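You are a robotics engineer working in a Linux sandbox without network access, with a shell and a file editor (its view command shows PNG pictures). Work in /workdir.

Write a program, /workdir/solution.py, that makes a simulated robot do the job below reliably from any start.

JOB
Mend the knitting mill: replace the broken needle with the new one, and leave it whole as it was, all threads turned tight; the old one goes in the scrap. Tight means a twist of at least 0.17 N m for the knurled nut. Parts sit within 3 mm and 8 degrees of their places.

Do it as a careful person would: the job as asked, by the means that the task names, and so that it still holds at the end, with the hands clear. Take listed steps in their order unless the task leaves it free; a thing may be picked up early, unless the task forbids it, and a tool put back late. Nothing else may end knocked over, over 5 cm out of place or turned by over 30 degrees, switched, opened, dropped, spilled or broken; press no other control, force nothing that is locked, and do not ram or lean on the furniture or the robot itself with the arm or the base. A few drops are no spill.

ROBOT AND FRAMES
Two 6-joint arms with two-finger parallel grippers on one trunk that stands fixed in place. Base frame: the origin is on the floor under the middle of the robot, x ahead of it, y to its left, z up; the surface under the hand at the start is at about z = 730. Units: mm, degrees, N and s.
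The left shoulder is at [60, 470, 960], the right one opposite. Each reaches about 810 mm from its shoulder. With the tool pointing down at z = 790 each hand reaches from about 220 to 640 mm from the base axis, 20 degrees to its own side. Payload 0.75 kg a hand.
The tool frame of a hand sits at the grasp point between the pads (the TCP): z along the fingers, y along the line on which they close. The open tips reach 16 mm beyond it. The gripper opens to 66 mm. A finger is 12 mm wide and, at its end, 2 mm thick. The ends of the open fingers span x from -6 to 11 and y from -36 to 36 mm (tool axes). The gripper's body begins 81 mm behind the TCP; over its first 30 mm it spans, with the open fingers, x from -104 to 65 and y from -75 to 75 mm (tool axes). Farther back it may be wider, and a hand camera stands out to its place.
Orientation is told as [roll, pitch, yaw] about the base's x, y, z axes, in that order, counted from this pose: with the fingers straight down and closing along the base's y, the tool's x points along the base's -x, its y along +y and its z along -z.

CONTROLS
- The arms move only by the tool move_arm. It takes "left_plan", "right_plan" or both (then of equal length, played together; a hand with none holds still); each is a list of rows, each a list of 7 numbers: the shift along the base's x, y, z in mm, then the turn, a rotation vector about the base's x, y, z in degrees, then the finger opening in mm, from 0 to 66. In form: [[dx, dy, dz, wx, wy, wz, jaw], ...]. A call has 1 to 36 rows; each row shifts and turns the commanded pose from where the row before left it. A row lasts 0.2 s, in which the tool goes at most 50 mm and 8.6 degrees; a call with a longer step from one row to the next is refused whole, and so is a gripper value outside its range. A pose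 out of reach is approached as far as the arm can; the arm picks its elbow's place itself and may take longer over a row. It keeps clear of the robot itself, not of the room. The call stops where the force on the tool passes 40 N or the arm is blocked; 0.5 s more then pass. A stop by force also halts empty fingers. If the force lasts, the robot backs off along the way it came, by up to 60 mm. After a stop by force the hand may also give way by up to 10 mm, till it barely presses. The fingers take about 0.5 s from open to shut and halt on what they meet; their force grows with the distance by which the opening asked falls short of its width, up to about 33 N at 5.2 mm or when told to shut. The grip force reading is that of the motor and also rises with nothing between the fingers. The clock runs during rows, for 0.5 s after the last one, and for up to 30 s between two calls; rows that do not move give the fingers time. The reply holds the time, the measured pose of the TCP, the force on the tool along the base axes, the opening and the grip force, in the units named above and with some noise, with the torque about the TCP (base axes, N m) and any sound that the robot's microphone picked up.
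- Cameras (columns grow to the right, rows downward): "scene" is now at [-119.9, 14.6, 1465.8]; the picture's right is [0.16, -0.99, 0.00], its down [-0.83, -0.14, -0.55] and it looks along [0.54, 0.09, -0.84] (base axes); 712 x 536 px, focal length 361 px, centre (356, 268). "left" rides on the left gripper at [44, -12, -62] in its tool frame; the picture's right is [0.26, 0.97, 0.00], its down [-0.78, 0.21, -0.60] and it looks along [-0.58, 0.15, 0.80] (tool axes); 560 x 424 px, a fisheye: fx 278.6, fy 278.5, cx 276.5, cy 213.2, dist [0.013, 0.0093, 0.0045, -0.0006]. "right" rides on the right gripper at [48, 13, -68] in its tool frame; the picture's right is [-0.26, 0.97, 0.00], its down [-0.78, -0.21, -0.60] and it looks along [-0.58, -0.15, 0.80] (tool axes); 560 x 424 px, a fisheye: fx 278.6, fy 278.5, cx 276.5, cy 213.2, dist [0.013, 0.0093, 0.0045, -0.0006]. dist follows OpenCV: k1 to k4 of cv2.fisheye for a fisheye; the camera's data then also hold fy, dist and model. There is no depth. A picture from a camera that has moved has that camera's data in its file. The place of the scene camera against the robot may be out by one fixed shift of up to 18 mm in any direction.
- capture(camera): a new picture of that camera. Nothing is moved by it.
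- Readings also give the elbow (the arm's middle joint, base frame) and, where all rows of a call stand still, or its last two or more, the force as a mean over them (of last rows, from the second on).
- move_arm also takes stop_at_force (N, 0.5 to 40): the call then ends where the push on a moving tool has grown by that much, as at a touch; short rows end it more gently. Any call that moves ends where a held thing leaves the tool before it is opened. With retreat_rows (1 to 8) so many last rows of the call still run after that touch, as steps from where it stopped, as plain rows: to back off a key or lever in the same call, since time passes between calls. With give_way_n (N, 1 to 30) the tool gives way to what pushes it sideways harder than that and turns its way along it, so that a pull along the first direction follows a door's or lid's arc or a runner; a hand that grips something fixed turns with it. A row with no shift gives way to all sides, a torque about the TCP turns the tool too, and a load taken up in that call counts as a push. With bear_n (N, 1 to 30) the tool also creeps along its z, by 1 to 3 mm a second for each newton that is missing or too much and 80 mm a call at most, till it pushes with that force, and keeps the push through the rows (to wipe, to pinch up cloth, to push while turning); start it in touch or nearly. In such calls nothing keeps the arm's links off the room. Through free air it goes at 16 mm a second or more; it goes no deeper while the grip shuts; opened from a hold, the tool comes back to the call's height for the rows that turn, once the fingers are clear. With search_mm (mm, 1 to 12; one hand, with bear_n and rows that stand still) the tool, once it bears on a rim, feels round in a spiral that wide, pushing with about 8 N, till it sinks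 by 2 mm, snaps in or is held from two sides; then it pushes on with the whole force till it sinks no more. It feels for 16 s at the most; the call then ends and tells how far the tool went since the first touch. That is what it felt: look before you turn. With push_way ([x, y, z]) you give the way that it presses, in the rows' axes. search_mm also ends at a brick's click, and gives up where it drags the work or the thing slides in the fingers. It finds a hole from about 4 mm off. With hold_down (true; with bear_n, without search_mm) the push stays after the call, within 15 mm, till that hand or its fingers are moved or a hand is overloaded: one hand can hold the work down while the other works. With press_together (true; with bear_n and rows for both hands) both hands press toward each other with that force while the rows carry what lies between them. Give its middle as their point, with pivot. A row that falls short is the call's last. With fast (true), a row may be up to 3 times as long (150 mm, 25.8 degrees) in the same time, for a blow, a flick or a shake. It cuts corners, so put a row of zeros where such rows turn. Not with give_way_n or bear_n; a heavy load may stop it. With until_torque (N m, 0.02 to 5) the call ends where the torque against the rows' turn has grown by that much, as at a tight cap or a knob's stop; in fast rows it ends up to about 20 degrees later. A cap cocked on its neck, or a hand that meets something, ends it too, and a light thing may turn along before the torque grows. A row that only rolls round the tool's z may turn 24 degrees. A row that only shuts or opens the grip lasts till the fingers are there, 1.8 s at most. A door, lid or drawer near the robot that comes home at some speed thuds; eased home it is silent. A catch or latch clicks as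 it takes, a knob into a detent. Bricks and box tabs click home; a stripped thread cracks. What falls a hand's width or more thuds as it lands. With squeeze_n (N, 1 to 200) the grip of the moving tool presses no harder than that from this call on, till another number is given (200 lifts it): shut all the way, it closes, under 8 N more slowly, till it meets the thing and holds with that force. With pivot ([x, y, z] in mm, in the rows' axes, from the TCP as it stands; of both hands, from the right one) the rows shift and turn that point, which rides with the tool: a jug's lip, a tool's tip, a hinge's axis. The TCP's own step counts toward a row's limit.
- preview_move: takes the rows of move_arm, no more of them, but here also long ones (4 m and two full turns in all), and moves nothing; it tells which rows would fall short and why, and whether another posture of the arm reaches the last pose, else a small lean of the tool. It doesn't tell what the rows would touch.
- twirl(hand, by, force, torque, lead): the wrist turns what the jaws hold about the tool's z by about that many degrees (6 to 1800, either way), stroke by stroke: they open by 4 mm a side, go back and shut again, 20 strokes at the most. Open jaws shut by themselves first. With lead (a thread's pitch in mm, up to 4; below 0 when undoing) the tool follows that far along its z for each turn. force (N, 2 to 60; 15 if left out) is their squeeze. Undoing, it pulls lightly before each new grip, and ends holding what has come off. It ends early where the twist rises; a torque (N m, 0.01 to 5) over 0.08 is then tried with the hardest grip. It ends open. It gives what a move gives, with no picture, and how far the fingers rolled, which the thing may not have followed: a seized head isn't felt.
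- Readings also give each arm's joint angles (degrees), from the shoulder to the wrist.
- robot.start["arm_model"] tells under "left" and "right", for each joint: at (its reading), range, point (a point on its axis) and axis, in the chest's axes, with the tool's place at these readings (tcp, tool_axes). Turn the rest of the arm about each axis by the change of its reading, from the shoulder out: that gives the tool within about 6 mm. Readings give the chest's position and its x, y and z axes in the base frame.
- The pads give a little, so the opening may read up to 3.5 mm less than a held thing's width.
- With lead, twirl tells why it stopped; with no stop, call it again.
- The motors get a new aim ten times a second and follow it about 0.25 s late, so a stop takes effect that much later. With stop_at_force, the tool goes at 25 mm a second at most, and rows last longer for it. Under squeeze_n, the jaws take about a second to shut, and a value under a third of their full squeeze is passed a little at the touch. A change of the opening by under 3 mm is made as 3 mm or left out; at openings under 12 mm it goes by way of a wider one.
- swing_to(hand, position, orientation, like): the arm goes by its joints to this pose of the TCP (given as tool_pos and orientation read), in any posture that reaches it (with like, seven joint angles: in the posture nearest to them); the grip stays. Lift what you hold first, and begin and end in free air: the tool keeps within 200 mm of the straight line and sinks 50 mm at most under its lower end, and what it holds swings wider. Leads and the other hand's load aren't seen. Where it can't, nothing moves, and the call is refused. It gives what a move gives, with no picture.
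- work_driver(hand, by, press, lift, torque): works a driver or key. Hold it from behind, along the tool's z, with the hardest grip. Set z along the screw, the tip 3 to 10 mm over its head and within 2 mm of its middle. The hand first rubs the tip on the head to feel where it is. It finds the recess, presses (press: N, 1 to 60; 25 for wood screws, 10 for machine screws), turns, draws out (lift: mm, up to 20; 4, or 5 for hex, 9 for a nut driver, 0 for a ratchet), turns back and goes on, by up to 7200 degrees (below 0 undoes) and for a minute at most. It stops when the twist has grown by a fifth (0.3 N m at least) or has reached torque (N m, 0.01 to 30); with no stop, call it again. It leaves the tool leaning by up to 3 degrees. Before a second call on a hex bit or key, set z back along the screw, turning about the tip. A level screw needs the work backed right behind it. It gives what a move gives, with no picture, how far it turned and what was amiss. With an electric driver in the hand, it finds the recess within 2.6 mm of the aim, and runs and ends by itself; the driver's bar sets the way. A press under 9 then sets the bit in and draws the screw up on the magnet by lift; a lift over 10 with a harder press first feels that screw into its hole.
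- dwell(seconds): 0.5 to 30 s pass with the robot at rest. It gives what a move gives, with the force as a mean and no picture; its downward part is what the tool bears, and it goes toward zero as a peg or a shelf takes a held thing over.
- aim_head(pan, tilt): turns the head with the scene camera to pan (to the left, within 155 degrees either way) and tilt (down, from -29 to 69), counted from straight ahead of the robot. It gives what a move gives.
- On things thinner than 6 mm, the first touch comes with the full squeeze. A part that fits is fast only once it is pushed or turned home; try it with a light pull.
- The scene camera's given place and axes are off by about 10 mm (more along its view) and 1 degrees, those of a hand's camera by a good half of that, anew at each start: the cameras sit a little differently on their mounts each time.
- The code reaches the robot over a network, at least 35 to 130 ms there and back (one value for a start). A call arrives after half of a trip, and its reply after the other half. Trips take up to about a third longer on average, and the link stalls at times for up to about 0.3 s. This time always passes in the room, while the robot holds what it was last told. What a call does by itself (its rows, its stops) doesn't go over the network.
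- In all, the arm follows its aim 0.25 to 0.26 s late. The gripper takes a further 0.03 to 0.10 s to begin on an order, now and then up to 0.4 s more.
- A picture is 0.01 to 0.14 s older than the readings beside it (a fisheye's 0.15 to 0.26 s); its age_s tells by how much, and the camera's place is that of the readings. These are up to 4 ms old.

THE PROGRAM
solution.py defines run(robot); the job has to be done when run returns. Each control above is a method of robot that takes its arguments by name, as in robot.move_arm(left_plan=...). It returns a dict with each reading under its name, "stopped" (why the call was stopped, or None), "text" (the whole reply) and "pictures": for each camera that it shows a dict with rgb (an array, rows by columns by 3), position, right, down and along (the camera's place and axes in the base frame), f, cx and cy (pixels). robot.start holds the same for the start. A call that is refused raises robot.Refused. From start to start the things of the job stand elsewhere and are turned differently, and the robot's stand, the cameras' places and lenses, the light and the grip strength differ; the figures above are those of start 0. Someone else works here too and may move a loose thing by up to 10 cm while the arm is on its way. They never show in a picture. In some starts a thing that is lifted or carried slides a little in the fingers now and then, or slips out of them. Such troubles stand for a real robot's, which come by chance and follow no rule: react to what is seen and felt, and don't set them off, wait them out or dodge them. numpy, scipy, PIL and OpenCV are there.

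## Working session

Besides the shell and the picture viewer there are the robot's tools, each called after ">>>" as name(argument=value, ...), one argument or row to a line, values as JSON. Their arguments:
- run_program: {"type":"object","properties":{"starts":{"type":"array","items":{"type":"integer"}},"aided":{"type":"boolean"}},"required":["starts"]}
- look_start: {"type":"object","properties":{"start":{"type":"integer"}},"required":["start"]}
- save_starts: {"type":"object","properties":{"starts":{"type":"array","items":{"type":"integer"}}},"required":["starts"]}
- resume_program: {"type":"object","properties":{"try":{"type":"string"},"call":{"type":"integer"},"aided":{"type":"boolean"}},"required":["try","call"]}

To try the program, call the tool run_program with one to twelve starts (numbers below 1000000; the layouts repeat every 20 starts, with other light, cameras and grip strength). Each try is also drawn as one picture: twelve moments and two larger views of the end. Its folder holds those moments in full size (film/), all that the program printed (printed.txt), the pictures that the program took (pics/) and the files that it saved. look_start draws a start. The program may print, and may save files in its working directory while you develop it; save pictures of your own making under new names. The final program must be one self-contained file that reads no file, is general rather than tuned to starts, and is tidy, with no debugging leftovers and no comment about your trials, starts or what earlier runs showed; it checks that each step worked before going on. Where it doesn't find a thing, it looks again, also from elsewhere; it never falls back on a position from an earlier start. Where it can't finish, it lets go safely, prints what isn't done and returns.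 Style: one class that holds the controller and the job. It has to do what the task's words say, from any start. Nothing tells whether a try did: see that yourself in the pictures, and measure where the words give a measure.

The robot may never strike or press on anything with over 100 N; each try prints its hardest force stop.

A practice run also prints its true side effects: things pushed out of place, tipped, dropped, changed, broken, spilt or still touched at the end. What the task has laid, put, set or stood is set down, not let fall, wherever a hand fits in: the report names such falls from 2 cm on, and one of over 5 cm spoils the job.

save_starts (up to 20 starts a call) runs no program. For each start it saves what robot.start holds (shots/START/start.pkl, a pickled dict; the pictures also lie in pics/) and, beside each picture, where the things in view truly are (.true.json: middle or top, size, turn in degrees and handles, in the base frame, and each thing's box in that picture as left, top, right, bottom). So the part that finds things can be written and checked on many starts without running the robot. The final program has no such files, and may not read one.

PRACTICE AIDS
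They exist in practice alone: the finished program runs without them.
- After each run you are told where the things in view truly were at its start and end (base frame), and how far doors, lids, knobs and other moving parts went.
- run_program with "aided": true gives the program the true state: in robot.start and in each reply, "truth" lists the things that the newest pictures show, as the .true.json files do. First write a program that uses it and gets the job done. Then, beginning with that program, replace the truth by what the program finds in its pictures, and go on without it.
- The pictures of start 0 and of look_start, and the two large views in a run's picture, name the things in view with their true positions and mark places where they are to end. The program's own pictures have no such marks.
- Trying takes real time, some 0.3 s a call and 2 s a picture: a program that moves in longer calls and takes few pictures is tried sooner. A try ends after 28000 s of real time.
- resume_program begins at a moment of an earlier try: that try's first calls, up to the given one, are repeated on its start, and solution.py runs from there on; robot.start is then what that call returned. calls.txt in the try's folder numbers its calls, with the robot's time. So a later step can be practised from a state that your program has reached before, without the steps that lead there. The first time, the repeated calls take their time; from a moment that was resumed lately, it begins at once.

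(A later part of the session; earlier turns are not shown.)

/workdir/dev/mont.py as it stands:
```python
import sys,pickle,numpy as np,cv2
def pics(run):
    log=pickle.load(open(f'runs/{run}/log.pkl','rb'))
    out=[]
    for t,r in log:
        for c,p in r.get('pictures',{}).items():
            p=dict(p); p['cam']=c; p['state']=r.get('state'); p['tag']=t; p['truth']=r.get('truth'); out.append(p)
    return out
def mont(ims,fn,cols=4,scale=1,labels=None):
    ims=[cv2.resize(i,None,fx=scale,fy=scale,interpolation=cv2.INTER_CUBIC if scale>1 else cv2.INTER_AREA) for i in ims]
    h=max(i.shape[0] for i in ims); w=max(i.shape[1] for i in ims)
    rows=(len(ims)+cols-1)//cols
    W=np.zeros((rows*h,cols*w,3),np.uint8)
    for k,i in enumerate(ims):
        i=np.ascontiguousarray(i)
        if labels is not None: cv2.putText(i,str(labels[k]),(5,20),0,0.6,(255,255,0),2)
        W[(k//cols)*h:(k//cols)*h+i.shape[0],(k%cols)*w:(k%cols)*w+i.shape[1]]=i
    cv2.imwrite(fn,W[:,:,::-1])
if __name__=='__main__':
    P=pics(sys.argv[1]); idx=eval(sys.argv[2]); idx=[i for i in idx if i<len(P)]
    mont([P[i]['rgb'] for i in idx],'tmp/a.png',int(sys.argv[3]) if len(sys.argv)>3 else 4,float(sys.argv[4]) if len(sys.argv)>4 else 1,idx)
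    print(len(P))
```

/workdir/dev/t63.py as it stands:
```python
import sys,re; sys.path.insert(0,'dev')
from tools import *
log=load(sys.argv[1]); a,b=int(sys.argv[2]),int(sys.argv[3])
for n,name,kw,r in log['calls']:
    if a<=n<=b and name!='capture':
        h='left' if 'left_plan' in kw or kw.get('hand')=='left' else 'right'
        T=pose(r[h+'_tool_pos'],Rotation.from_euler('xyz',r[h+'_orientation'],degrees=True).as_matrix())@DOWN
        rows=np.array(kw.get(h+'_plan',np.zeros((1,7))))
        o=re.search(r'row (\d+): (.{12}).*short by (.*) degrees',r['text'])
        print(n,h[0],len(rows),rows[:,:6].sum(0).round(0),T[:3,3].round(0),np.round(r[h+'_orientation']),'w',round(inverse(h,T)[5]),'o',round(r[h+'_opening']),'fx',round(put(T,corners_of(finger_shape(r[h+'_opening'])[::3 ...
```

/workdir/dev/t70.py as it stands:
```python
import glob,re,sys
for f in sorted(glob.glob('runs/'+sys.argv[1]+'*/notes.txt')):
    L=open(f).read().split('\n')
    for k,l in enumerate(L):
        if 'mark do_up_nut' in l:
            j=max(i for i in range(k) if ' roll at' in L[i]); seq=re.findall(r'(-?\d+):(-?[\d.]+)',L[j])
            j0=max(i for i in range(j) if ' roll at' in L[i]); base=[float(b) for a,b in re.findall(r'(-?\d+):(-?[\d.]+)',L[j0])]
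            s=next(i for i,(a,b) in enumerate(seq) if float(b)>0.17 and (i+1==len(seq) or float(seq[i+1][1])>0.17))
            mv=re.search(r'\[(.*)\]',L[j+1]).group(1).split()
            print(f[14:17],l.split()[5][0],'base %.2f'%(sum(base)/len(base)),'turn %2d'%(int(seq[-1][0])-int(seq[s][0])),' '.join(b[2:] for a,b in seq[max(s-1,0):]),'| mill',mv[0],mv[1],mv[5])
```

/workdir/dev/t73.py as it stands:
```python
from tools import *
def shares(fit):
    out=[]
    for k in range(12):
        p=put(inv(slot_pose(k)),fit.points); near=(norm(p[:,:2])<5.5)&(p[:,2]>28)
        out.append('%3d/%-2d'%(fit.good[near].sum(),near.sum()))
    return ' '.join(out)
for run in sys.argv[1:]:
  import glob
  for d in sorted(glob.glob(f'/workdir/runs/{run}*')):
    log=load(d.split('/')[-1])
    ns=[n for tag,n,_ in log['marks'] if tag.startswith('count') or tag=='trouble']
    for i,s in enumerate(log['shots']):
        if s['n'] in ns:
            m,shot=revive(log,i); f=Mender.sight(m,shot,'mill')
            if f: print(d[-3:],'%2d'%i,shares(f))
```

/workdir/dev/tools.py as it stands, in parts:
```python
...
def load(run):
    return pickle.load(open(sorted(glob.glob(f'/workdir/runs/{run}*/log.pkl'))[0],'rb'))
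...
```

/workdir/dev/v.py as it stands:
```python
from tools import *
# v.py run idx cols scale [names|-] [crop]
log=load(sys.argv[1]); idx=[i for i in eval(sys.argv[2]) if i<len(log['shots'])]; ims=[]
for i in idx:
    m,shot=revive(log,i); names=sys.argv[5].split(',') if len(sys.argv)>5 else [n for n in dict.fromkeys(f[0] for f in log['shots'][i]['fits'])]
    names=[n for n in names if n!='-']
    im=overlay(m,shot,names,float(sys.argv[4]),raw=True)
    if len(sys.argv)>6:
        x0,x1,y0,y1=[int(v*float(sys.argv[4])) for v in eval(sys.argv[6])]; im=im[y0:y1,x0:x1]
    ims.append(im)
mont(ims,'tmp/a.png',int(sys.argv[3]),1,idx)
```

>>> run_program(
  starts=[410,411,412,413,414,415,416,417,418,419,425,428],
)

```text
start 410: the program ran to its end; ended at 994 s after 554 calls; force stops 0; side effects: none; picture: runs/046_start410/film.png
truly, at the start (base frame, mm): knitting mill middle [390.0, 7.0, 779.0], turned -100.0 degrees; needle middle [378.0, -46.0, 816.0], turned -100.0 degrees; needle middle [406.0, -44.0, 816.0], turned -70.0 degrees; needle middle [428.0, -27.0, 816.0], turned -40.0 degrees; needle middle [440.0, -2.0, 816.0], turned -10.0 degrees; needle middle [438.0, 26.0, 816.0], turned 20.0 degrees; needle middle [422.0, 49.0, 816.0], turned 50.0 degrees; needle middle [396.0, 60.0, 816.0], turned 80.0 degrees; needle middle [368.0, 58.0, 816.0], turned 110.0 degrees; needle middle [524.0, -211.0, 774.0], turned -85.0 degrees; needle middle [334.0, 16.0, 816.0], turned 170.0 degrees; needle middle [336.0, -12.0, 816.0], turned -160.0 degrees; needle middle [352.0, -34.0, 816.0], turned -130.0 degrees; needle ring middle [387.0, 7.0, 828.0], turned -100.0 degrees; yarn guide middle [467.0, -7.0, 825.0], turned -100.0 degrees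; knurled nut middle [403.0, 100.0, 830.0], turned -100.0 degrees
truly, at the end (base frame, mm): knitting mill middle [391.0, 14.0, 779.0], turned -97.0 degrees; needle middle [381.0, -39.0, 816.0], turned -97.0 degrees; needle middle [409.0, -35.0, 816.0], turned -67.0 degrees; needle middle [430.0, -18.0, 816.0], turned -37.0 degrees; needle middle [441.0, 8.0, 816.0], turned -7.0 degrees; needle middle [437.0, 36.0, 816.0], turned 23.0 degrees; needle middle [420.0, 58.0, 816.0], turned 53.0 degrees; needle middle [394.0, 68.0, 816.0], turned 83.0 degrees; needle middle [366.0, 64.0, 816.0], turned 113.0 degrees; needle middle [345.0, 47.0, 816.0], turned 143.0 degrees; needle middle [334.0, 21.0, 816.0], turned 173.0 degrees; needle middle [338.0, -7.0, 816.0], turned -157.0 degrees; needle middle [355.0, -29.0, 816.0], turned -127.0 degrees; needle ring middle [388.0, 15.0, 828.0], turned -97.0 degrees; yarn guide middle [468.0, 5.0, 825.0], turned -97.0 degrees; knurled nut middle [399.0, 108.0, 830.0], turned -2.0 degrees
The mill is mended.

start 411: the program ran to its end; ended at 950 s after 524 calls; force stops 0; side effects: none; picture: runs/046_start411/film.png
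truly, at the start (base frame, mm): knitting mill middle [303.0, -30.0, 779.0], turned -67.0 degrees; needle middle [321.0, -81.0, 816.0], turned -67.0 degrees; needle middle [343.0, -64.0, 816.0], turned -37.0 degrees; needle middle [353.0, -38.0, 816.0], turned -7.0 degrees; needle middle [349.0, -10.0, 816.0], turned 23.0 degrees; needle middle [332.0, 11.0, 816.0], turned 53.0 degrees; needle middle [306.0, 22.0, 816.0], turned 83.0 degrees; needle middle [279.0, 18.0, 816.0], turned 113.0 degrees; needle middle [257.0, 1.0, 816.0], turned 143.0 degrees; needle middle [488.0, -229.0, 774.0], turned -91.0 degrees; needle middle [250.0, -53.0, 816.0], turned -157.0 degrees; needle middle [267.0, -75.0, 816.0], turned -127.0 degrees; needle middle [293.0, -85.0, 816.0], turned -97.0 degrees; needle ring middle [300.0, -32.0, 828.0], turned -67.0 degrees; yarn guide middle [375.0, 0.0, 825.0], turned -67.0 degrees; knurled nut middle [263.0, 55.0, 830.0], turned -67.0 degrees
truly, at the end (base frame, mm): knitting mill middle [305.0, -37.0, 779.0], turned -72.0 degrees; needle middle [319.0, -89.0, 816.0], turned -72.0 degrees; needle middle [342.0, -74.0, 816.0], turned -41.0 degrees; needle middle [355.0, -49.0, 816.0], turned -12.0 degrees; needle middle [353.0, -21.0, 816.0], turned 19.0 degrees; needle middle [338.0, 2.0, 816.0], turned 48.0 degrees; needle middle [313.0, 14.0, 816.0], turned 79.0 degrees; needle middle [285.0, 13.0, 816.0], turned 108.0 degrees; needle middle [262.0, -3.0, 816.0], turned 138.0 degrees; needle middle [249.0, -28.0, 816.0], turned 168.0 degrees; needle middle [251.0, -56.0, 816.0], turned -162.0 degrees; needle middle [267.0, -78.0, 816.0], turned -131.0 degrees; needle middle [291.0, -91.0, 816.0], turned -102.0 degrees; needle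 ring middle [303.0, -39.0, 828.0], turned -72.0 degrees; yarn guide middle [379.0, -12.0, 825.0], turned -72.0 degrees; knurled nut middle [272.0, 51.0, 830.0], turned 36.0 degrees
The mill is mended.

start 412: the program ran to its end; ended at 942 s after 526 calls; force stops 0; side effects: none; picture: runs/046_start412/film.png
truly, at the start (base frame, mm): knitting mill middle [317.0, 43.0, 779.0], turned -89.0 degrees; needle middle [315.0, -11.0, 816.0], turned -89.0 degrees; needle middle [341.0, -3.0, 816.0], turned -59.0 degrees; needle middle [361.0, 17.0, 816.0], turned -29.0 degrees; needle middle [368.0, 44.0, 816.0], turned 1.0 degrees; needle middle [360.0, 71.0, 816.0], turned 31.0 degrees; needle middle [340.0, 90.0, 816.0], turned 61.0 degrees; needle middle [313.0, 97.0, 816.0], turned 91.0 degrees; needle middle [286.0, 89.0, 816.0], turned 121.0 degrees; needle middle [447.0, -171.0, 774.0], turned -80.0 degrees; needle middle [260.0, 42.0, 816.0], turned -179.0 degrees; needle middle [267.0, 15.0, 816.0], turned -149.0 degrees; needle middle [287.0, -4.0, 816.0], turned -119.0 degrees; needle ring middle [314.0, 43.0, 828.0], turned -89.0 degrees; yarn guide middle [395.0, 44.0, 825.0], turned -89.0 degrees; knurled nut middle [313.0, 137.0, 830.0], turned -89.0 degrees
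truly, at the end (base frame, mm): knitting mill middle [317.0, 39.0, 779.0], turned -92.0 degrees; needle middle [313.0, -15.0, 816.0], turned -92.0 degrees; needle middle [340.0, -9.0, 816.0], turned -62.0 degrees; needle middle [360.0, 10.0, 816.0], turned -32.0 degrees; needle middle [368.0, 37.0, 816.0], turned -2.0 degrees; needle middle [362.0, 64.0, 816.0], turned 28.0 degrees; needle middle [342.0, 84.0, 816.0], turned 58.0 degrees; needle middle [316.0, 92.0, 816.0], turned 88.0 degrees; needle middle [289.0, 86.0, 816.0], turned 118.0 degrees; needle middle [268.0, 67.0, 816.0], turned 148.0 degrees; needle middle [260.0, 40.0, 816.0], turned 178.0 degrees; needle middle [267.0, 13.0, 816.0], turned -152.0 degrees; needle middle [286.0, -7.0, 816.0], turned -122.0 degrees; needle ring middle [315.0, 38.0, 828.0], turned -92.0 degrees; yarn guide middle [396.0, 36.0, 825.0], turned -92.0 degrees; knurled nut middle [317.0, 133.0, 830.0], turned 10.0 degrees
The mill is mended.

start 413: the program ran to its end; ended at 1006 s after 583 calls; force stops 0; side effects: none; picture: runs/046_start413/film.png
truly, at the start (base frame, mm): knitting mill middle [312.0, 84.0, 779.0], turned -93.0 degrees; needle middle [306.0, 30.0, 816.0], turned -93.0 degrees; needle middle [334.0, 36.0, 816.0], turned -63.0 degrees; needle middle [354.0, 55.0, 816.0], turned -33.0 degrees; needle middle [363.0, 82.0, 816.0], turned -3.0 degrees; needle middle [357.0, 109.0, 816.0], turned 27.0 degrees; needle middle [338.0, 130.0, 816.0], turned 57.0 degrees; needle middle [312.0, 138.0, 816.0], turned 87.0 degrees; needle middle [285.0, 132.0, 816.0], turned 117.0 degrees; needle middle [525.0, -206.0, 774.0], turned -95.0 degrees; needle middle [255.0, 87.0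, 816.0], turned 177.0 degrees; needle middle [261.0, 60.0, 816.0], turned -153.0 degrees; needle middle [280.0, 39.0, 816.0], turned -123.0 degrees; needle ring middle [309.0, 84.0, 828.0], turned -93.0 degrees; yarn guide middle [391.0, 80.0, 825.0], turned -93.0 degrees; knurled nut middle [314.0, 178.0, 830.0], turned -93.0 degrees
truly, at the end (base frame, mm): knitting mill middle [290.0, 45.0, 779.0], turned -102.0 degrees; needle middle [276.0, -7.0, 816.0], turned -102.0 degrees; needle middle [303.0, -6.0, 816.0], turned -72.0 degrees; needle middle [327.0, 9.0, 816.0], turned -42.0 degrees; needle middle [340.0, 34.0, 816.0], turned -12.0 degrees; needle middle [339.0, 62.0, 816.0], turned 18.0 degrees; needle middle [323.0, 85.0, 816.0], turned 48.0 degrees; needle middle [299.0, 98.0, 816.0], turned 78.0 degrees; needle middle [271.0, 97.0, 816.0], turned 108.0 degrees; needle middle [247.0, 82.0, 816.0], turned 138.0 degrees; needle middle [234.0, 57.0, 816.0], turned 168.0 degrees; needle middle [236.0, 29.0, 816.0], turned -162.0 degrees; needle middle [251.0, 6.0, 816.0], turned -132.0 degrees; needle ring middle [288.0, 45.0, 828.0], turned -102.0 degrees; yarn guide middle [367.0, 28.0, 825.0], turned -102.0 degrees; knurled nut middle [307.0, 138.0, 830.0], turned -73.0 degrees
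do_up_nut: the mill isn't where it was
The mill is mended.

start 414: the program ran to its end; ended at 956 s after 537 calls; force stops 0; side effects: none; picture: runs/046_start414/film.png
truly, at the start (base frame, mm): knitting mill middle [303.0, 33.0, 779.0], turned -67.0 degrees; needle middle [321.0, -18.0, 816.0], turned -67.0 degrees; needle middle [343.0, -1.0, 816.0], turned -37.0 degrees; needle middle [354.0, 25.0, 816.0], turned -7.0 degrees; needle middle [350.0, 53.0, 816.0], turned 23.0 degrees; needle middle [333.0, 75.0, 816.0], turned 53.0 degrees; needle middle [307.0, 85.0, 816.0], turned 83.0 degrees; needle middle [279.0, 81.0, 816.0], turned 113.0 degrees; needle middle [257.0, 64.0, 816.0], turned 143.0 degrees; needle middle [520.0, -283.0, 774.0], turned -94.0 degrees; needle middle [250.0, 11.0, 816.0], turned -157.0 degrees; needle middle [268.0, -11.0, 816.0], turned -127.0 degrees; needle middle [293.0, -22.0, 816.0], turned -97.0 degrees; needle ring middle [300.0, 32.0, 828.0], turned -67.0 degrees; yarn guide middle [375.0, 63.0, 825.0], turned -67.0 degrees; knurled nut middle [264.0, 118.0, 830.0], turned -67.0 degrees
truly, at the end (base frame, mm): knitting mill middle [300.0, 37.0, 779.0], turned -68.0 degrees; needle middle [316.0, -14.0, 816.0], turned -68.0 degrees; needle middle [339.0, 3.0, 816.0], turned -38.0 degrees; needle middle [350.0, 28.0, 816.0], turned -7.0 degrees; needle middle [347.0, 56.0, 816.0], turned 22.0 degrees; needle middle [330.0, 78.0, 816.0], turned 52.0 degrees; needle middle [305.0, 89.0, 816.0], turned 82.0 degrees; needle middle [277.0, 86.0, 816.0], turned 112.0 degrees; needle middle [254.0, 69.0, 816.0], turned 142.0 degrees; needle middle [243.0, 44.0, 816.0], turned 172.0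 degrees; needle middle [247.0, 16.0, 816.0], turned -158.0 degrees; needle middle [263.0, -6.0, 816.0], turned -128.0 degrees; needle middle [289.0, -18.0, 816.0], turned -98.0 degrees; needle ring middle [297.0, 35.0, 828.0], turned -69.0 degrees; yarn guide middle [372.0, 66.0, 825.0], turned -68.0 degrees; knurled nut middle [262.0, 123.0, 830.0], turned 9.0 degrees
count_needles: a needle is missing from the mill
The mill is mended.

start 415: the program ran to its end; ended at 979 s after 568 calls; force stops 0; side effects: none; picture: runs/046_start415/film.png
truly, at the start (base frame, mm): knitting mill middle [328.0, -52.0, 779.0], turned -113.0 degrees; needle middle [304.0, -100.0, 816.0], turned -113.0 degrees; needle middle [332.0, -104.0, 816.0], turned -83.0 degrees; needle middle [358.0, -93.0, 816.0], turned -53.0 degrees; needle middle [375.0, -71.0, 816.0], turned -23.0 degrees; needle middle [379.0, -44.0, 816.0], turned 7.0 degrees; needle middle [368.0, -18.0, 816.0], turned 37.0 degrees; needle middle [346.0, -1.0, 816.0], turned 67.0 degrees; needle middle [319.0, 3.0, 816.0], turned 97.0 degrees; needle middle [484.0, -265.0, 774.0], turned -106.0 degrees; needle middle [276.0, -29.0, 816.0], turned 157.0 degrees; needle middle [272.0, -57.0, 816.0], turned -173.0 degrees; needle middle [282.0, -83.0, 816.0], turned -143.0 degrees; needle ring middle [325.0, -50.0, 828.0], turned -113.0 degrees; yarn guide middle [401.0, -82.0, 825.0], turned -113.0 degrees; knurled nut middle [362.0, 36.0, 830.0], turned -113.0 degrees
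truly, at the end (base frame, mm): knitting mill middle [329.0, -53.0, 779.0], turned -112.0 degrees; needle middle [306.0, -102.0, 816.0], turned -112.0 degrees; needle middle [333.0, -105.0, 816.0], turned -82.0 degrees; needle middle [359.0, -94.0, 816.0], turned -52.0 degrees; needle middle [375.0, -72.0, 816.0], turned -22.0 degrees; needle middle [379.0, -44.0, 816.0], turned 8.0 degrees; needle middle [368.0, -18.0, 816.0], turned 38.0 degrees; needle middle [345.0, -2.0, 816.0], turned 68.0 degrees; needle middle [317.0, 1.0, 816.0], turned 98.0 degrees; needle middle [292.0, -10.0, 816.0], turned 128.0 degrees; needle middle [275.0, -32.0, 816.0], turned 158.0 degrees; needle middle [272.0, -60.0, 816.0], turned -172.0 degrees; needle middle [283.0, -85.0, 816.0], turned -142.0 degrees; needle ring middle [326.0, -52.0, 828.0], turned -112.0 degrees; yarn guide middle [401.0, -82.0, 825.0], turned -112.0 degrees; knurled nut middle [360.0, 35.0, 830.0], turned -9.0 degrees
The mill is mended.

start 416: the program ran to its end; ended at 930 s after 518 calls; force stops 0; side effects: none; picture: runs/046_start416/film.png
truly, at the start (base frame, mm): knitting mill middle [315.0, -37.0, 779.0], turned -83.0 degrees; needle middle [318.0, -91.0, 816.0], turned -83.0 degrees; needle middle [344.0, -80.0, 816.0], turned -53.0 degrees; needle middle [361.0, -58.0, 816.0], turned -23.0 degrees; needle middle [365.0, -31.0, 816.0], turned 7.0 degrees; needle middle [355.0, -5.0, 816.0], turned 37.0 degrees; needle middle [333.0, 13.0, 816.0], turned 67.0 degrees; needle middle [305.0, 16.0, 816.0], turned 97.0 degrees; needle middle [279.0, 6.0, 816.0], turned 127.0 degrees; needle middle [505.0, -306.0, 774.0], turned -108.0 degrees; needle middle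 [258.0, -44.0, 816.0], turned -173.0 degrees; needle middle [269.0, -70.0, 816.0], turned -143.0 degrees; needle middle [291.0, -87.0, 816.0], turned -113.0 degrees; needle ring middle [312.0, -37.0, 828.0], turned -83.0 degrees; yarn guide middle [393.0, -27.0, 825.0], turned -83.0 degrees; knurled nut middle [300.0, 56.0, 830.0], turned -83.0 degrees
truly, at the end (base frame, mm): knitting mill middle [309.0, -31.0, 779.0], turned -85.0 degrees; needle middle [310.0, -85.0, 816.0], turned -85.0 degrees; needle middle [336.0, -76.0, 816.0], turned -55.0 degrees; needle middle [354.0, -55.0, 816.0], turned -26.0 degrees; needle middle [359.0, -27.0, 816.0], turned 5.0 degrees; needle middle [350.0, -1.0, 816.0], turned 35.0 degrees; needle middle [329.0, 17.0, 816.0], turned 65.0 degrees; needle middle [301.0, 22.0, 816.0], turned 95.0 degrees; needle middle [275.0, 13.0, 816.0], turned 124.0 degrees; needle middle [257.0, -8.0, 816.0], turned 155.0 degrees; needle middle [252.0, -36.0, 816.0], turned -175.0 degrees; needle middle [262.0, -62.0, 816.0], turned -146.0 degrees; needle middle [283.0, -80.0, 816.0], turned -115.0 degrees; needle ring middle [305.0, -31.0, 828.0], turned -86.0 degrees; yarn guide middle [387.0, -25.0, 825.0], turned -85.0 degrees; knurled nut middle [298.0, 62.0, 830.0], turned 8.0 degrees
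The mill is mended.

start 417: the program ran to its end; ended at 994 s after 537 calls; force stops 0; side effects: none; picture: runs/046_start417/film.png
truly, at the start (base frame, mm): knitting mill middle [323.0, -269.0, 779.0], turned -84.0 degrees; needle middle [326.0, -323.0, 816.0], turned -84.0 degrees; needle middle [352.0, -313.0, 816.0], turned -54.0 degrees; needle middle [369.0, -291.0, 816.0], turned -24.0 degrees; needle middle [374.0, -263.0, 816.0], turned 6.0 degrees; needle middle [364.0, -237.0, 816.0], turned 36.0 degrees; needle middle [342.0, -220.0, 816.0], turned 66.0 degrees; needle middle [314.0, -215.0, 816.0], turned 96.0 degrees; needle middle [288.0, -225.0, 816.0], turned 126.0 degrees; needle middle [527.0, -314.0, 774.0], turned -92.0 degrees; needle middle [266.0, -275.0, 816.0], turned -174.0 degrees; needle middle [276.0, -301.0, 816.0], turned -144.0 degrees; needle middle [298.0, -318.0, 816.0], turned -114.0 degrees; needle ring middle [320.0, -269.0, 828.0], turned -84.0 degrees; yarn guide middle [401.0, -260.0, 825.0], turned -84.0 degrees; knurled nut middle [310.0, -176.0, 830.0], turned -84.0 degrees
truly, at the end (base frame, mm): knitting mill middle [320.0, -269.0, 779.0], turned -85.0 degrees; needle middle [321.0, -323.0, 816.0], turned -85.0 degrees; needle middle [347.0, -313.0, 816.0], turned -55.0 degrees; needle middle [365.0, -292.0, 816.0], turned -25.0 degrees; needle middle [370.0, -265.0, 816.0], turned 4.0 degrees; needle middle [361.0, -239.0, 816.0], turned 34.0 degrees; needle middle [340.0, -221.0, 816.0], turned 64.0 degrees; needle middle [312.0, -216.0, 816.0], turned 95.0 degrees; needle middle [286.0, -225.0, 816.0], turned 125.0 degrees; needle middle [268.0, -246.0, 816.0], turned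 155.0 degrees; needle middle [263.0, -273.0, 816.0], turned -175.0 degrees; needle middle [272.0, -299.0, 816.0], turned -145.0 degrees; needle middle [294.0, -318.0, 816.0], turned -115.0 degrees; needle ring middle [317.0, -270.0, 828.0], turned -85.0 degrees; yarn guide middle [398.0, -263.0, 825.0], turned -85.0 degrees; knurled nut middle [309.0, -175.0, 830.0], turned -14.0 degrees
The mill is mended.

start 418: the program ran to its end; ended at 911 s after 510 calls; force stops 0; side effects: none; picture: runs/046_start418/film.png
truly, at the start (base frame, mm): knitting mill middle [293.0, -32.0, 779.0], turned -53.0 degrees; needle middle [323.0, -77.0, 816.0], turned -53.0 degrees; needle middle [340.0, -55.0, 816.0], turned -23.0 degrees; needle middle [344.0, -27.0, 816.0], turned 7.0 degrees; needle middle [333.0, -1.0, 816.0], turned 37.0 degrees; needle middle [311.0, 16.0, 816.0], turned 67.0 degrees; needle middle [283.0, 20.0, 816.0], turned 97.0 degrees; needle middle [258.0, 9.0, 816.0], turned 127.0 degrees; needle middle [240.0, -13.0, 816.0], turned 157.0 degrees; needle middle [532.0, -215.0, 774.0], turned -79.0 degrees; needle middle [247.0, -67.0, 816.0], turned -143.0 degrees; needle middle [269.0, -84.0, 816.0], turned -113.0 degrees; needle middle [297.0, -87.0, 816.0], turned -83.0 degrees; needle ring middle [290.0, -34.0, 828.0], turned -53.0 degrees; yarn guide middle [355.0, 15.0, 825.0], turned -53.0 degrees; knurled nut middle [233.0, 41.0, 830.0], turned -53.0 degrees
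truly, at the end (base frame, mm): knitting mill middle [288.0, -35.0, 779.0], turned -61.0 degrees; needle middle [311.0, -83.0, 816.0], turned -61.0 degrees; needle middle [331.0, -64.0, 816.0], turned -31.0 degrees; needle middle [339.0, -37.0, 816.0], turned -1.0 degrees; needle middle [332.0, -10.0, 816.0], turned 29.0 degrees; needle middle [312.0, 10.0, 816.0], turned 59.0 degrees; needle middle [286.0, 17.0, 816.0], turned 89.0 degrees; needle middle [259.0, 10.0, 816.0], turned 119.0 degrees; needle middle [239.0, -10.0, 816.0], turned 149.0 degrees; needle middle [231.0, -36.0, 816.0], turned 179.0 degrees; needle middle [238.0, -63.0, 816.0], turned -151.0 degrees; needle middle [258.0, -83.0, 816.0], turned -121.0 degrees; needle middle [284.0, -90.0, 816.0], turned -91.0 degrees; needle ring middle [286.0, -36.0, 828.0], turned -60.0 degrees; yarn guide middle [356.0, 3.0, 825.0], turned -61.0 degrees; knurled nut middle [239.0, 45.0, 830.0], turned 36.0 degrees
The mill is mended.

start 419: the program ran to its end; ended at 982 s after 534 calls; force stops 0; side effects: none; picture: runs/046_start419/film.png
truly, at the start (base frame, mm): knitting mill middle [392.0, 88.0, 779.0], turned -118.0 degrees; needle middle [364.0, 42.0, 816.0], turned -118.0 degrees; needle middle [391.0, 35.0, 816.0], turned -88.0 degrees; needle middle [418.0, 44.0, 816.0], turned -58.0 degrees; needle middle [437.0, 64.0, 816.0], turned -28.0 degrees; needle middle [443.0, 91.0, 816.0], turned 2.0 degrees; needle middle [435.0, 118.0, 816.0], turned 32.0 degrees; needle middle [415.0, 137.0, 816.0], turned 62.0 degrees; needle middle [387.0, 143.0, 816.0], turned 92.0 degrees; needle middle [494.0, -178.0, 774.0], turned -91.0 degrees; needle middle [342.0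, 115.0, 816.0], turned 152.0 degrees; needle middle [335.0, 87.0, 816.0], turned -178.0 degrees; needle middle [344.0, 61.0, 816.0], turned -148.0 degrees; needle ring middle [389.0, 89.0, 828.0], turned -118.0 degrees; yarn guide middle [461.0, 51.0, 825.0], turned -118.0 degrees; knurled nut middle [433.0, 172.0, 830.0], turned -118.0 degrees
truly, at the end (base frame, mm): knitting mill middle [390.0, 88.0, 779.0], turned -123.0 degrees; needle middle [358.0, 44.0, 816.0], turned -123.0 degrees; needle middle [384.0, 36.0, 816.0], turned -93.0 degrees; needle middle [411.0, 41.0, 816.0], turned -63.0 degrees; needle middle [432.0, 60.0, 816.0], turned -33.0 degrees; needle middle [441.0, 86.0, 816.0], turned -3.0 degrees; needle middle [435.0, 113.0, 816.0], turned 27.0 degrees; needle middle [417.0, 134.0, 816.0], turned 57.0 degrees; needle middle [390.0, 143.0, 816.0], turned 87.0 degrees; needle middle [363.0, 138.0, 816.0], turned 117.0 degrees; needle middle [342.0, 119.0, 816.0], turned 147.0 degrees; needle middle [333.0, 92.0, 816.0], turned 177.0 degrees; needle middle [339.0, 65.0, 816.0], turned -153.0 degrees; needle ring middle [386.0, 89.0, 828.0], turned -123.0 degrees; yarn guide middle [455.0, 45.0, 825.0], turned -123.0 degrees; knurled nut middle [438.0, 168.0, 830.0], turned -25.0 degrees
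The mill is mended.

start 425: the program ran to its end; ended at 957 s after 544 calls; force stops 0; side effects: none; picture: runs/046_start425/film.png
truly, at the start (base frame, mm): knitting mill middle [310.0, -34.0, 779.0], turned -97.0 degrees; needle middle [300.0, -87.0, 816.0], turned -97.0 degrees; needle middle [327.0, -84.0, 816.0], turned -67.0 degrees; needle middle [349.0, -67.0, 816.0], turned -37.0 degrees; needle middle [360.0, -41.0, 816.0], turned -7.0 degrees; needle middle [356.0, -13.0, 816.0], turned 23.0 degrees; needle middle [339.0, 9.0, 816.0], turned 53.0 degrees; needle middle [314.0, 20.0, 816.0], turned 83.0 degrees; needle middle [286.0, 16.0, 816.0], turned 113.0 degrees; needle middle [482.0, -296.0, 774.0], turned -83.0 degrees; needle middle [253.0, -27.0, 816.0], turned 173.0 degrees; needle middle [257.0, -54.0, 816.0], turned -157.0 degrees; needle middle [274.0, -77.0, 816.0], turned -127.0 degrees; needle ring middle [307.0, -34.0, 828.0], turned -97.0 degrees; yarn guide middle [387.0, -44.0, 825.0], turned -97.0 degrees; knurled nut middle [319.0, 59.0, 830.0], turned -97.0 degrees
truly, at the end (base frame, mm): knitting mill middle [310.0, -35.0, 779.0], turned -96.0 degrees; needle middle [301.0, -88.0, 816.0], turned -96.0 degrees; needle middle [329.0, -83.0, 816.0], turned -66.0 degrees; needle middle [350.0, -66.0, 816.0], turned -36.0 degrees; needle middle [356.0, -12.0, 816.0], turned 24.0 degrees; needle middle [338.0, 9.0, 816.0], turned 54.0 degrees; needle middle [312.0, 19.0, 816.0], turned 84.0 degrees; needle middle [285.0, 15.0, 816.0], turned 114.0 degrees; needle middle [263.0, -3.0, 816.0], turned 144.0 degrees; needle middle [253.0, -29.0, 816.0], turned 174.0 degrees; needle middle [258.0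, -56.0, 816.0], turned -156.0 degrees; needle middle [275.0, -78.0, 816.0], turned -126.0 degrees; needle ring middle [307.0, -34.0, 828.0], turned -96.0 degrees; yarn guide middle [388.0, -43.0, 825.0], turned -96.0 degrees; knurled nut middle [316.0, 59.0, 830.0], turned -101.0 degrees; knurled nut middle [297.0, -128.0, 830.0], turned 11.0 degrees
The mill is mended.

start 428: the program ran to its end; ended at 966 s after 549 calls; force stops 0; side effects: none; picture: runs/046_start428/film.png
truly, at the start (base frame, mm): knitting mill middle [330.0, 10.0, 779.0], turned -63.0 degrees; needle middle [352.0, -39.0, 816.0], turned -63.0 degrees; needle middle [373.0, -21.0, 816.0], turned -33.0 degrees; needle middle [381.0, 6.0, 816.0], turned -3.0 degrees; needle middle [375.0, 33.0, 816.0], turned 27.0 degrees; needle middle [357.0, 54.0, 816.0], turned 57.0 degrees; needle middle [330.0, 63.0, 816.0], turned 87.0 degrees; needle middle [303.0, 57.0, 816.0], turned 117.0 degrees; needle middle [282.0, 38.0, 816.0], turned 147.0 degrees; needle middle [453.0, -194.0, 774.0], turned -89.0 degrees; needle middle [279.0, -16.0, 816.0], turned -153.0 degrees; needle middle [298.0, -37.0, 816.0], turned -123.0 degrees; needle middle [324.0, -45.0, 816.0], turned -93.0 degrees; needle ring middle [327.0, 9.0, 828.0], turned -63.0 degrees; yarn guide middle [400.0, 46.0, 825.0], turned -63.0 degrees; knurled nut middle [285.0, 92.0, 830.0], turned -63.0 degrees
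truly, at the end (base frame, mm): knitting mill middle [331.0, 10.0, 779.0], turned -67.0 degrees; needle middle [350.0, -41.0, 816.0], turned -67.0 degrees; needle middle [371.0, -23.0, 816.0], turned -37.0 degrees; needle middle [382.0, 3.0, 816.0], turned -7.0 degrees; needle middle [378.0, 30.0, 816.0], turned 23.0 degrees; needle middle [360.0, 52.0, 816.0], turned 53.0 degrees; needle middle [335.0, 62.0, 816.0], turned 83.0 degrees; needle middle [307.0, 58.0, 816.0], turned 114.0 degrees; needle middle [285.0, 41.0, 816.0], turned 143.0 degrees; needle middle [275.0, 15.0, 816.0], turned 173.0 degrees; needle middle [279.0, -13.0, 816.0], turned -156.0 degrees; needle middle [296.0, -35.0, 816.0], turned -127.0 degrees; needle middle [322.0, -45.0, 816.0], turned -97.0 degrees; needle ring middle [329.0, 8.0, 828.0], turned -66.0 degrees; yarn guide middle [403.0, 41.0, 825.0], turned -66.0 degrees; knurled nut middle [291.0, 95.0, 830.0], turned 35.0 degrees
The mill is mended.
```

```bash
cd /workdir && rm -rf runs/046_*/pics; (cd dev; python t73.py 046); python dev/v.py 046_start425 "[-1,-2]" 2 1.5 -; python dev/t70.py 046 | cut -c1-170; awk '/mark fit_ring/,/mark do_up_nut right/' runs/046_start413/notes.txt | grep "mill\|roll\|TROUBLE\|mark\|!" | cut -c1-250
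```

```text
410 81  35/36  36/43  42/44  40/43  38/38  11/14  10/11   8/11  40/41  38/41  35/42  43/45
411 78  43/47  35/47  59/59  44/44  41/47  35/38  40/42   8/9   13/14   8/8   42/46  46/47
412 78  38/43  38/40  38/40  39/39  14/14   7/8    8/11   9/11  37/40  27/29  40/42  46/46
413 82  40/42  40/42  33/35   7/7    9/9    9/9   38/41  33/37  41/45  39/43  34/36  32/45
414 84  43/44  42/44  41/42  22/23   6/6    0/6   18/22  38/42  36/39  38/43  40/44  48/48
414 87  39/42  20/22   7/7    9/9   19/23  32/42  30/39  42/44  48/49  42/46  36/45  40/44
415 79  37/42  45/45  39/48  57/57  40/45  41/43  32/33  43/43  10/10  10/10   9/9   35/42
416 80  44/45  43/47  35/35  42/47  37/46  29/34  34/42   8/8    5/5    8/8   34/35  40/42
417 81  40/45  39/45  58/58  42/44  39/43  38/41  38/40   8/8   14/14   8/8   37/41  39/41
418 80  39/40  42/45  47/47  40/44  25/30  42/42  26/26  11/12  11/13  23/25  41/43  44/45
419 81  47/47  57/57  40/50  41/46  40/44  41/43   9/9   10/10  10/10  34/40  38/44  40/43
425 81  43/45  42/44  42/48  38/38  41/46  36/39  42/44  30/31   7/7    5/5   14/15  42/44
428 78  35/42  39/39  38/38  35/38  11/11   9/10   6/6   39/39  29/31  35/42  35/39  35/35
410 l base 0.07 turn  6 34 32 31 42 | mill 0.2 0.4 -0.4
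410 r base 0.06 turn 13 16 24 24 26 28 26 31 36 41 | mill -0.1 -0.7 -0.6
411 l base 0.05 turn  8 09 26 30 28 37 42 | mill 0.4 0.1 -0.
411 r base 0.02 turn  8 12 29 27 35 37 35 | mill 0.2 -0.3 0.2
412 l base 0.05 turn 11 17 25 33 30 37 32 32 42 | mill 0.6 0.1 0.2
412 r base 0.07 turn 20 10 26 22 22 21 22 27 25 27 29 37 35 | mill -1.1 0.5 -1.3
413 l base 0.04 turn  5 17 31 35 38 40 | mill 0.9 0.3 -0.2
413 r base 0.07 turn 23 07 20 21 15 29 29 37 38 42 | mill -0.3 -0.3 0.6
414 l base 0.06 turn 14 04 19 29 28 29 30 31 35 40 | mill 0.2 -0.2 0.1
414 r base 0.05 turn 11 14 33 29 31 31 29 33 41 | mill -0.4 -0.7 -0.2
415 l base 0.06 turn 16 22 25 28 25 33 31 33 30 38 | mill 0.4 0.2 -0.6
415 r base 0.05 turn  4 14 42 31 48 | mill -1.8 0.1 -0.
416 l base 0.06 turn  7 30 30 30 32 46 | mill -0.4 0.4 -0.5
416 r base 0.07 turn 12 13 25 23 24 30 26 44 36 | mill -0.3 0.1 -0.3
417 l base 0.08 turn 14 08 21 30 24 29 31 33 36 45 | mill -0.4 -0.2 -0.6
417 r base 0.07 turn 13 23 22 26 42 30 28 45 36 | mill 0.2 0.4 -0.3
418 l base 0.05 turn  6 16 28 34 38 33 | mill -0.2 0.4 -0.3
418 r base 0.05 turn  3 12 42 31 42 | mill -0.5 0.5 -0.4
419 l base 0.06 turn  7 27 30 38 36 43 | mill 0.6 -0. 0.1
419 r base 0.08 turn  8 16 24 28 33 33 39 | mill 0.8 0.1 -1.3
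425 l base 0.03 turn  8 16 34 30 32 36 43 | mill -0.5 -0.2 -0.1
425 r base 0.07 turn 11 13 35 21 30 36 26 37 46 | mill 0.3 -0. -0.3
428 l base 0.05 turn 10 13 29 26 24 38 39 35 | mill -0.1 1.5 -1.
428 r base 0.07 turn 17 13 25 20 26 23 23 30 29 32 41 36 | mill -0. -0.8 -0.9
278  817 == mark fit_ring ring t 530.2
293  839 pic 52 left mill True 0.76 0.62 [ 0.5 -0.4  0.3 -0.  -0.1  0. ]
295  842 pic 53 left mill True 0.74 0.59 [0.1 0.  0.  0.  0.  0. ]
297  851   roll at [  0.9  95.4 119.3] 21.5 164:0.11
300  859 pic 54 left mill True 0.8 0.48 [ 0.4  0.4 -0.1 -0.1 -0.  -0.7]
302  875   roll at [ -0.9  95.  118.4] 21.4 165:0.10
305  880 pic 55 left mill True 0.81 0.48 [-0.6  0.8 -0.  -0.  -0.   0.4]
307  895   roll at [ -0.2  94.3 117.7] 21.4 165:0.09
310  900 pic 56 left mill True 0.83 0.51 [-0.1  0.3 -0.1 -0.  -0.   0.2]
312  914   roll at [ -0.3  94.  117.2] 21.3 165:0.01
315  920 pic 57 left mill True 0.79 0.5 [-0.3  0.5  0.  -0.  -0.   0.2]
319  937   roll at [ -2.   94.8 116.6] 21.3 165:0.01
322  943 pic 58 left mill True 0.75 0.48 [-1.1  0.9 -0.1 -0.  -0.   0.6]
324  959   roll at [ -1.3  94.3 116.4] 21.4 135:-0.04 147:0.04 159:0.06 165:0.03
330  978 pic 59 left mill True 0.76 0.51 [-0.8  0.9 -0.1 -0.   0.   0.6]
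332  986   roll at [  0.7  94.1 116.9] 21.4 -153:0.04 -141:0.01 -129:0.02 -117:-0.03 -105:-0.01 -93:0.08 -81:0.05 -69:0.08 -58:0.09 -45:0.08 -33:0.10 -22:0.09 -9:0.05 3:0.06 15:0.11 27:0.00 39:-0.02 51:0.05 63:0.01 75:0.01 87:0.02 99:0.10 111:0.03 12
362 1091 pic 60 left mill True 0.83 0.51 [ 0.2  0.7 -0.  -0.  -0.  -0.6]
365 1100   roll at [  0.6  94.2 114.9] 21.3 -152:-0.01 -141:0.14 -129:0.14 -117:0.08 -105:0.17 -93:0.31 -91:0.35 -89:0.38 -88:0.40
378 1143 pic 61 left mill True 0.7 0.65 [ 0.9  0.3  0.1 -0.  -0.  -0.2]
378 1143 == mark do_up_nut left nut t 687.8
395 1169 pic 63 right mill True 0.74 0.76 [ 0.8 -0.1 -0.7 -0.  -0.1  0.1]
397 1172 pic 64 right mill True 0.74 0.75 [ 0.2  0.   0.1  0.  -0.   0. ]
403 1193   roll at [ -0.3 -95.1 117.9] 21.7 165:0.11
406 1209 pic 65 right mill False 0.27 0.24 [-0.  0. -0. -0.  0.  0.]
406 1209 TROUBLE Trouble("the mill isn't where it was") ['do_up_nut', 'regrip', 'look']
406 1209 == mark trouble t 731.8
411 1241 pic 66 scene mill True 0.81 0.77 [-16.3 -38.1  -0.1   0.   -0.   -9.2]
413 1245 pic 67 right mill True 0.8 0.72 [-0.7 -0.4 -0.9 -0.1 -0.  -0.3]
413 1246 pic 67 right mill True 0.79 0.72 [ 0. -0. -0.  0. -0.  0.]
413 1246 == mark recovered t 751.9
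415 1249 pic 68 right mill True 0.82 0.78 [ 0.1 -0.   0.2  0.  -0.  -0.1]
419 1254 pic 69 right mill True 0.8 0.5 [ 0.2 -0.5  0.1 -0.  -0.   0. ]
422 1273   roll at [  1.6 -93.6 118. ] 21.7 165:0.05
425 1279 pic 70 right mill True 0.82 0.51 [ 1.2 -1.1  0.2 -0.  -0.   0.7]
430 1298   roll at [ -0.5 -93.7 117. ] 21.7 165:0.15
433 1305 pic 71 right mill True 0.79 0.52 [-0.1  0.1  0.2  0.  -0.   0.1]
437 1323   roll at [  1.6 -95.3 116.5] 21.7 165:0.07
440 1329 pic 72 right mill True 0.78 0.51 [ 0.4 -2.4  0.1 -0.  -0.   1. ]
442 1340   roll at [ -0.6 -93.3 116.8] 21.7 -22:0.04 -10:0.07 2:0.07 14:0.03 26:0.02 38:0.03 50:0.02 62:0.05 74:0.09 86:0.08 98:0.07 110:0.10 122:0.11 134:0.08 146:0.11 158:0.09 164:0.13
461 1407 pic 73 right mill True 0.8 0.52 [ 0.2 -0.3  0.  -0.  -0.   0.1]
465 1416   roll at [ -0.  -93.2 115.2] 21.6 -153:0.03 -141:0.02 -129:0.00 -117:0.04 -105:0.01 -93:0.03 -82:0.08 -69:0.02 -57:0.10 -45:0.09 -33:0.10 -21:0.10 -9:0.08 3:0.08 15:0.07 27:0.13 39:0.07 51:0.12 63:0.11 75:0.12 87:0.12 99:0.11 111:0.10 123:0
495 1518 pic 74 right mill True 0.81 0.51 [-0.  -1.4  0.  -0.  -0.  -0.3]
498 1526   roll at [  0.  -94.6 114.5] 21.5 -153:0.02 -141:0.00 -129:0.04 -117:0.12 -105:0.10 -93:0.14 -81:0.10 -69:0.08 -57:0.06 -45:0.03 -33:0.03 -21:0.05 -9:0.04 3:0.05 15:0.07 27:0.01 39:0.05 51:0.02 63:0.03 75:0.09 87:0.08 99:0.12 111:0.09 123:0
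534 1652 pic 75 right mill True 0.77 0.8 [-0.3 -0.3 -0.3 -0.  -0.   0.6]
534 1652 == mark do_up_nut right nut t 922.0
```

View /workdir/tmp/a.png

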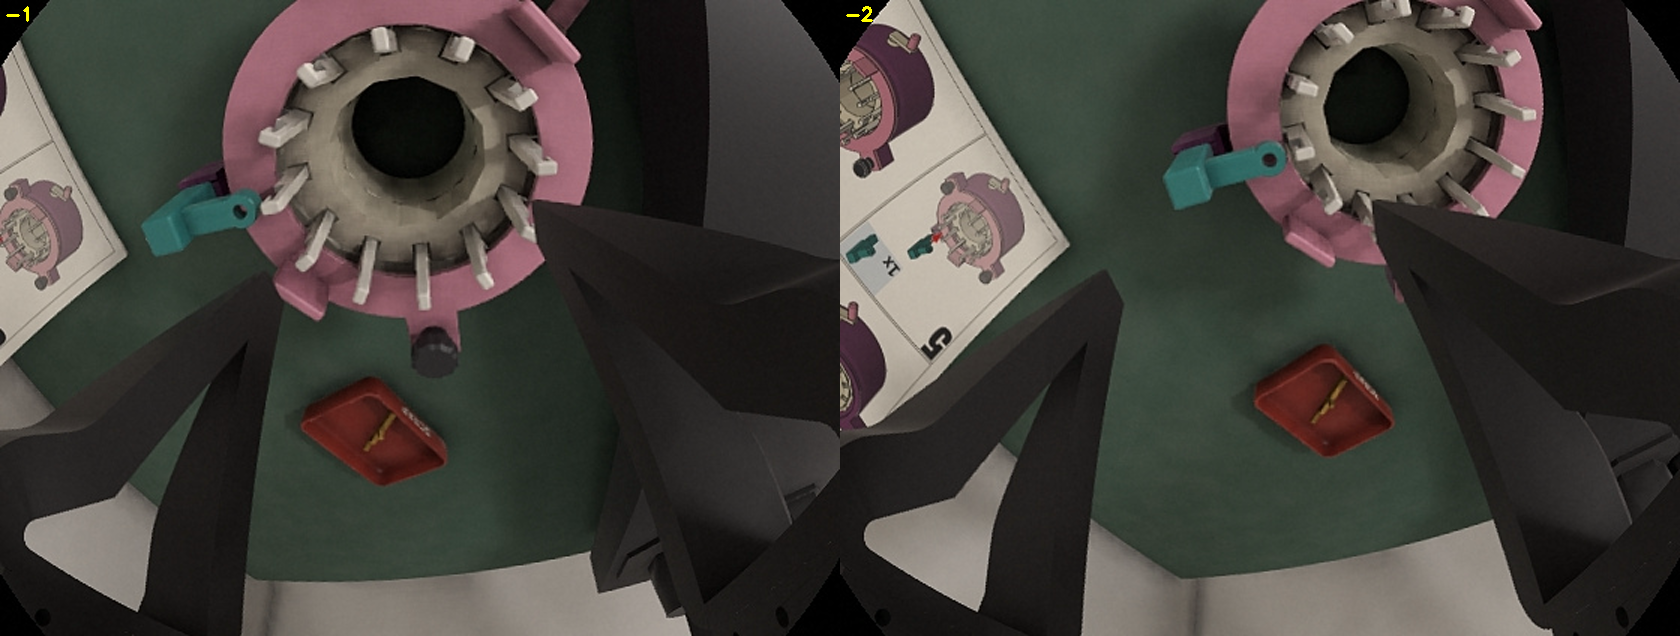

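```bash
cd /workdir && awk '$1>=380 && $1<=411' runs/046_start413/notes.txt | cut -c1-200; python dev/t63.py 046_start413 396 410 | cut -c1-200; python - <<'E'
import pickle
log=pickle.load(open('runs/046_start413/log.pkl','rb')) if 0 else None
import sys; sys.path.insert(0,'dev')
from tools import *
log=load('046_start413')
for n,name,kw,r in log['calls']:
    if 397<=n<=408 and name=='move_arm': print(n,r['t'],r['right_contact_force'],r['right_moment'],r['right_opening'],r['right_finger_force'],r.get('heard'))
E
python dev/v.py 046_start413 "[64,65,67,69]" 2 1.3 -
```

```text
381 1150 pic 62 right right nut True 0.88 0.74 [-0.1  1.   1.   0.1  0.   0. ]
387 1156   reach grip False 6 [-1.   0.7 13.2] [-0.9 -0.7 -1.2 -0.2  0.1 -0. ]
390 1160   draw -0.0 [-0.8 -0.6  4.8 -0.1  0.2 -0. ] [7.8, 11.2, -7.5] 21.7
391 1161   draw -0.0 [-1.3 -1.4  7.5 -0.3  0.3 -0. ] [3.1, 5.3, -8.1] 21.7
392 1162   draw -2.0 [ 1.4  1.6 17.   0.3 -0.1 -0.1] [-3.2, -2.9, -7.4] 21.7
395 1169 pic 63 right mill True 0.74 0.76 [ 0.8 -0.1 -0.7 -0.  -0.1  0.1]
395 1169 pic 63 right right nut True 0.95 0.62 [-0.   0.2 -0.1  0.2  0.1 -0. ]
397 1172 pic 64 right mill True 0.74 0.75 [ 0.2  0.   0.1  0.  -0.   0. ]
397 1172 pic 64 right right nut True 0.91 0.71 [-0.   0.  -0.1 -0.1 -0.  -0. ]
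399 1176 sink right nut (6.5, 2, 9) [ 0.8  0.2 12.7 -0.2 -0.1  0.1]
400 1178   sink 0.0 [-0.1  1.   7.8  0.3  0.2  0.1] [5.9, 11.3, 11.6]
401 1182   sink 0.0 [-0.6  0.8  7.7  0.3  0.2  0.2] [-12.2, -24.0, 5.2]
402 1185   sink 2.0 [-0.1  0.2  5.5  0.3 -0.1  0.1] [6.5, 9.8, 15.7]
403 1193   roll at [ -0.3 -95.1 117.9] 21.7 165:0.11
406 1209 pic 65 right mill False 0.27 0.24 [-0.  0. -0. -0.  0.  0.]
406 1209 TROUBLE Trouble("the mill isn't where it was") ['do_up_nut', 'regrip', 'look']
406 1209 == mark trouble t 731.8
411 1241 pic 66 scene mill True 0.81 0.77 [-16.3 -38.1  -0.1   0.   -0.   -9.2]
411 1241 pic 66 scene tray True 0.85 1.0 [ 0.3 -0.2 -0.  -0.  -0.   0. ]
411 1241 pic 66 scene stand True 0.84 1.04 [ 0.4 -0.3 -0.1 -0.  -0.   0. ]
396 r 3 [  2.  -3. -14.  -0.   0.   0.] [302. -11. 851.] [ 1.  2. 58.] w 3 o 22 fx 262 px 225 
398 r 3 [-0.  4. 18.  2. -1.  0.] [302. -12. 850.] [ 1.  1. 58.] w 3 o 22 fx 262 px 224 
399 r 3 [ 2.  3.  7.  0. -0.  0.] [303. -11. 853.] [ 1.  1. 58.] w 3 o 22 fx 262 px 225 
400 r 3 [ -3.  -6. -31.  -2.   1.   0.] [303. -10. 848.] [ 1.  1. 58.] w 3 o 22 fx 262 px 225 
401 r 3 [ 2.  5.  2.  1. -0.  0.] [303.  -9. 848.] [ 1.  1. 58.] w 3 o 22 fx 262 px 224 
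402 r 3 [ -4.  -7. -11.  -2.   1.   0.] [302. -10. 846.] [ 0.  1. 58.] w 4 o 22 fx 261 px 224 
403 r 10 [   0.    0.    0.   -3.   -2. -161.] [301. -12. 845.] [  -1.   -1. -103.] w 165 o 22 fx 265 px 224 
404 r 4 [0. 0. 0. 0. 0. 0.] [300. -13. 838.] [  -1.   -2. -103.] w 165 o 38 fx 256 px 223 
405 r 17 [  0.   0.   0.   7.   4. 330.] [310. -21. 834.] [   1.   -2. -136.] w -163 o 37 fx 265 px 219 
407 r 4 [0. 0. 0. 0. 0. 0.] [313. -23. 835.] [   1.   -2. -135.] w -164 o 46 fx 265 px 222 
408 r 7 [14. -4. 71.  1. -2. -2.] [307. -30. 855.] [   2.   -5. -136.] w -163 o 47 fx 260 px 219 
409 r 36 [  10. -330.  107.   -3.   -2. -169.] [ 324. -344. 1011.] [ 2.  2. 57.] w -32 o 47 fx 273 px 248 
410 r 11 [-38. -54.  -6.   0.  -0. -38.] [ 286. -399. 1008.] [ 1.  1. 18.] w -2 o 47 fx 253 px 216 
398 719.0 [10.3, 19.0, -2.6] [0.04, 0.06, -0.04] 21.7 33.1 None
399 720.2 [-2.0, -4.1, -7.5] [0.25, -0.2, 0.05] 21.7 33.0 None
400 721.4 [5.9, 11.3, 11.6] [-0.4, 0.15, 0.04] 21.7 33.1 None
401 722.5 [-12.2, -24.0, 5.2] [0.2, -0.02, 0.06] 21.7 33.2 None
402 723.7 [6.5, 9.8, 15.7] [-0.12, 0.25, 0.04] 21.7 33.0 None
403 726.2 [0.3, -3.4, 9.7] [0.13, -0.42, 0.11] 21.7 33.4 None
404 727.8 [-1.5, -1.8, 3.1] [-0.09, -0.06, 0.06] 37.7 0.0 None
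405 731.8 [1.0, -11.7, 1.7] [0.03, 0.01, -0.35] 37.0 0.0 None
407 734.2 [5.6, -6.5, 5.2] [-0.47, 0.25, -0.3] 45.8 0.2 None
408 736.1 [6.9, 10.3, -22.4] [-0.29, -0.32, -0.19] 47.1 0.0 None
```

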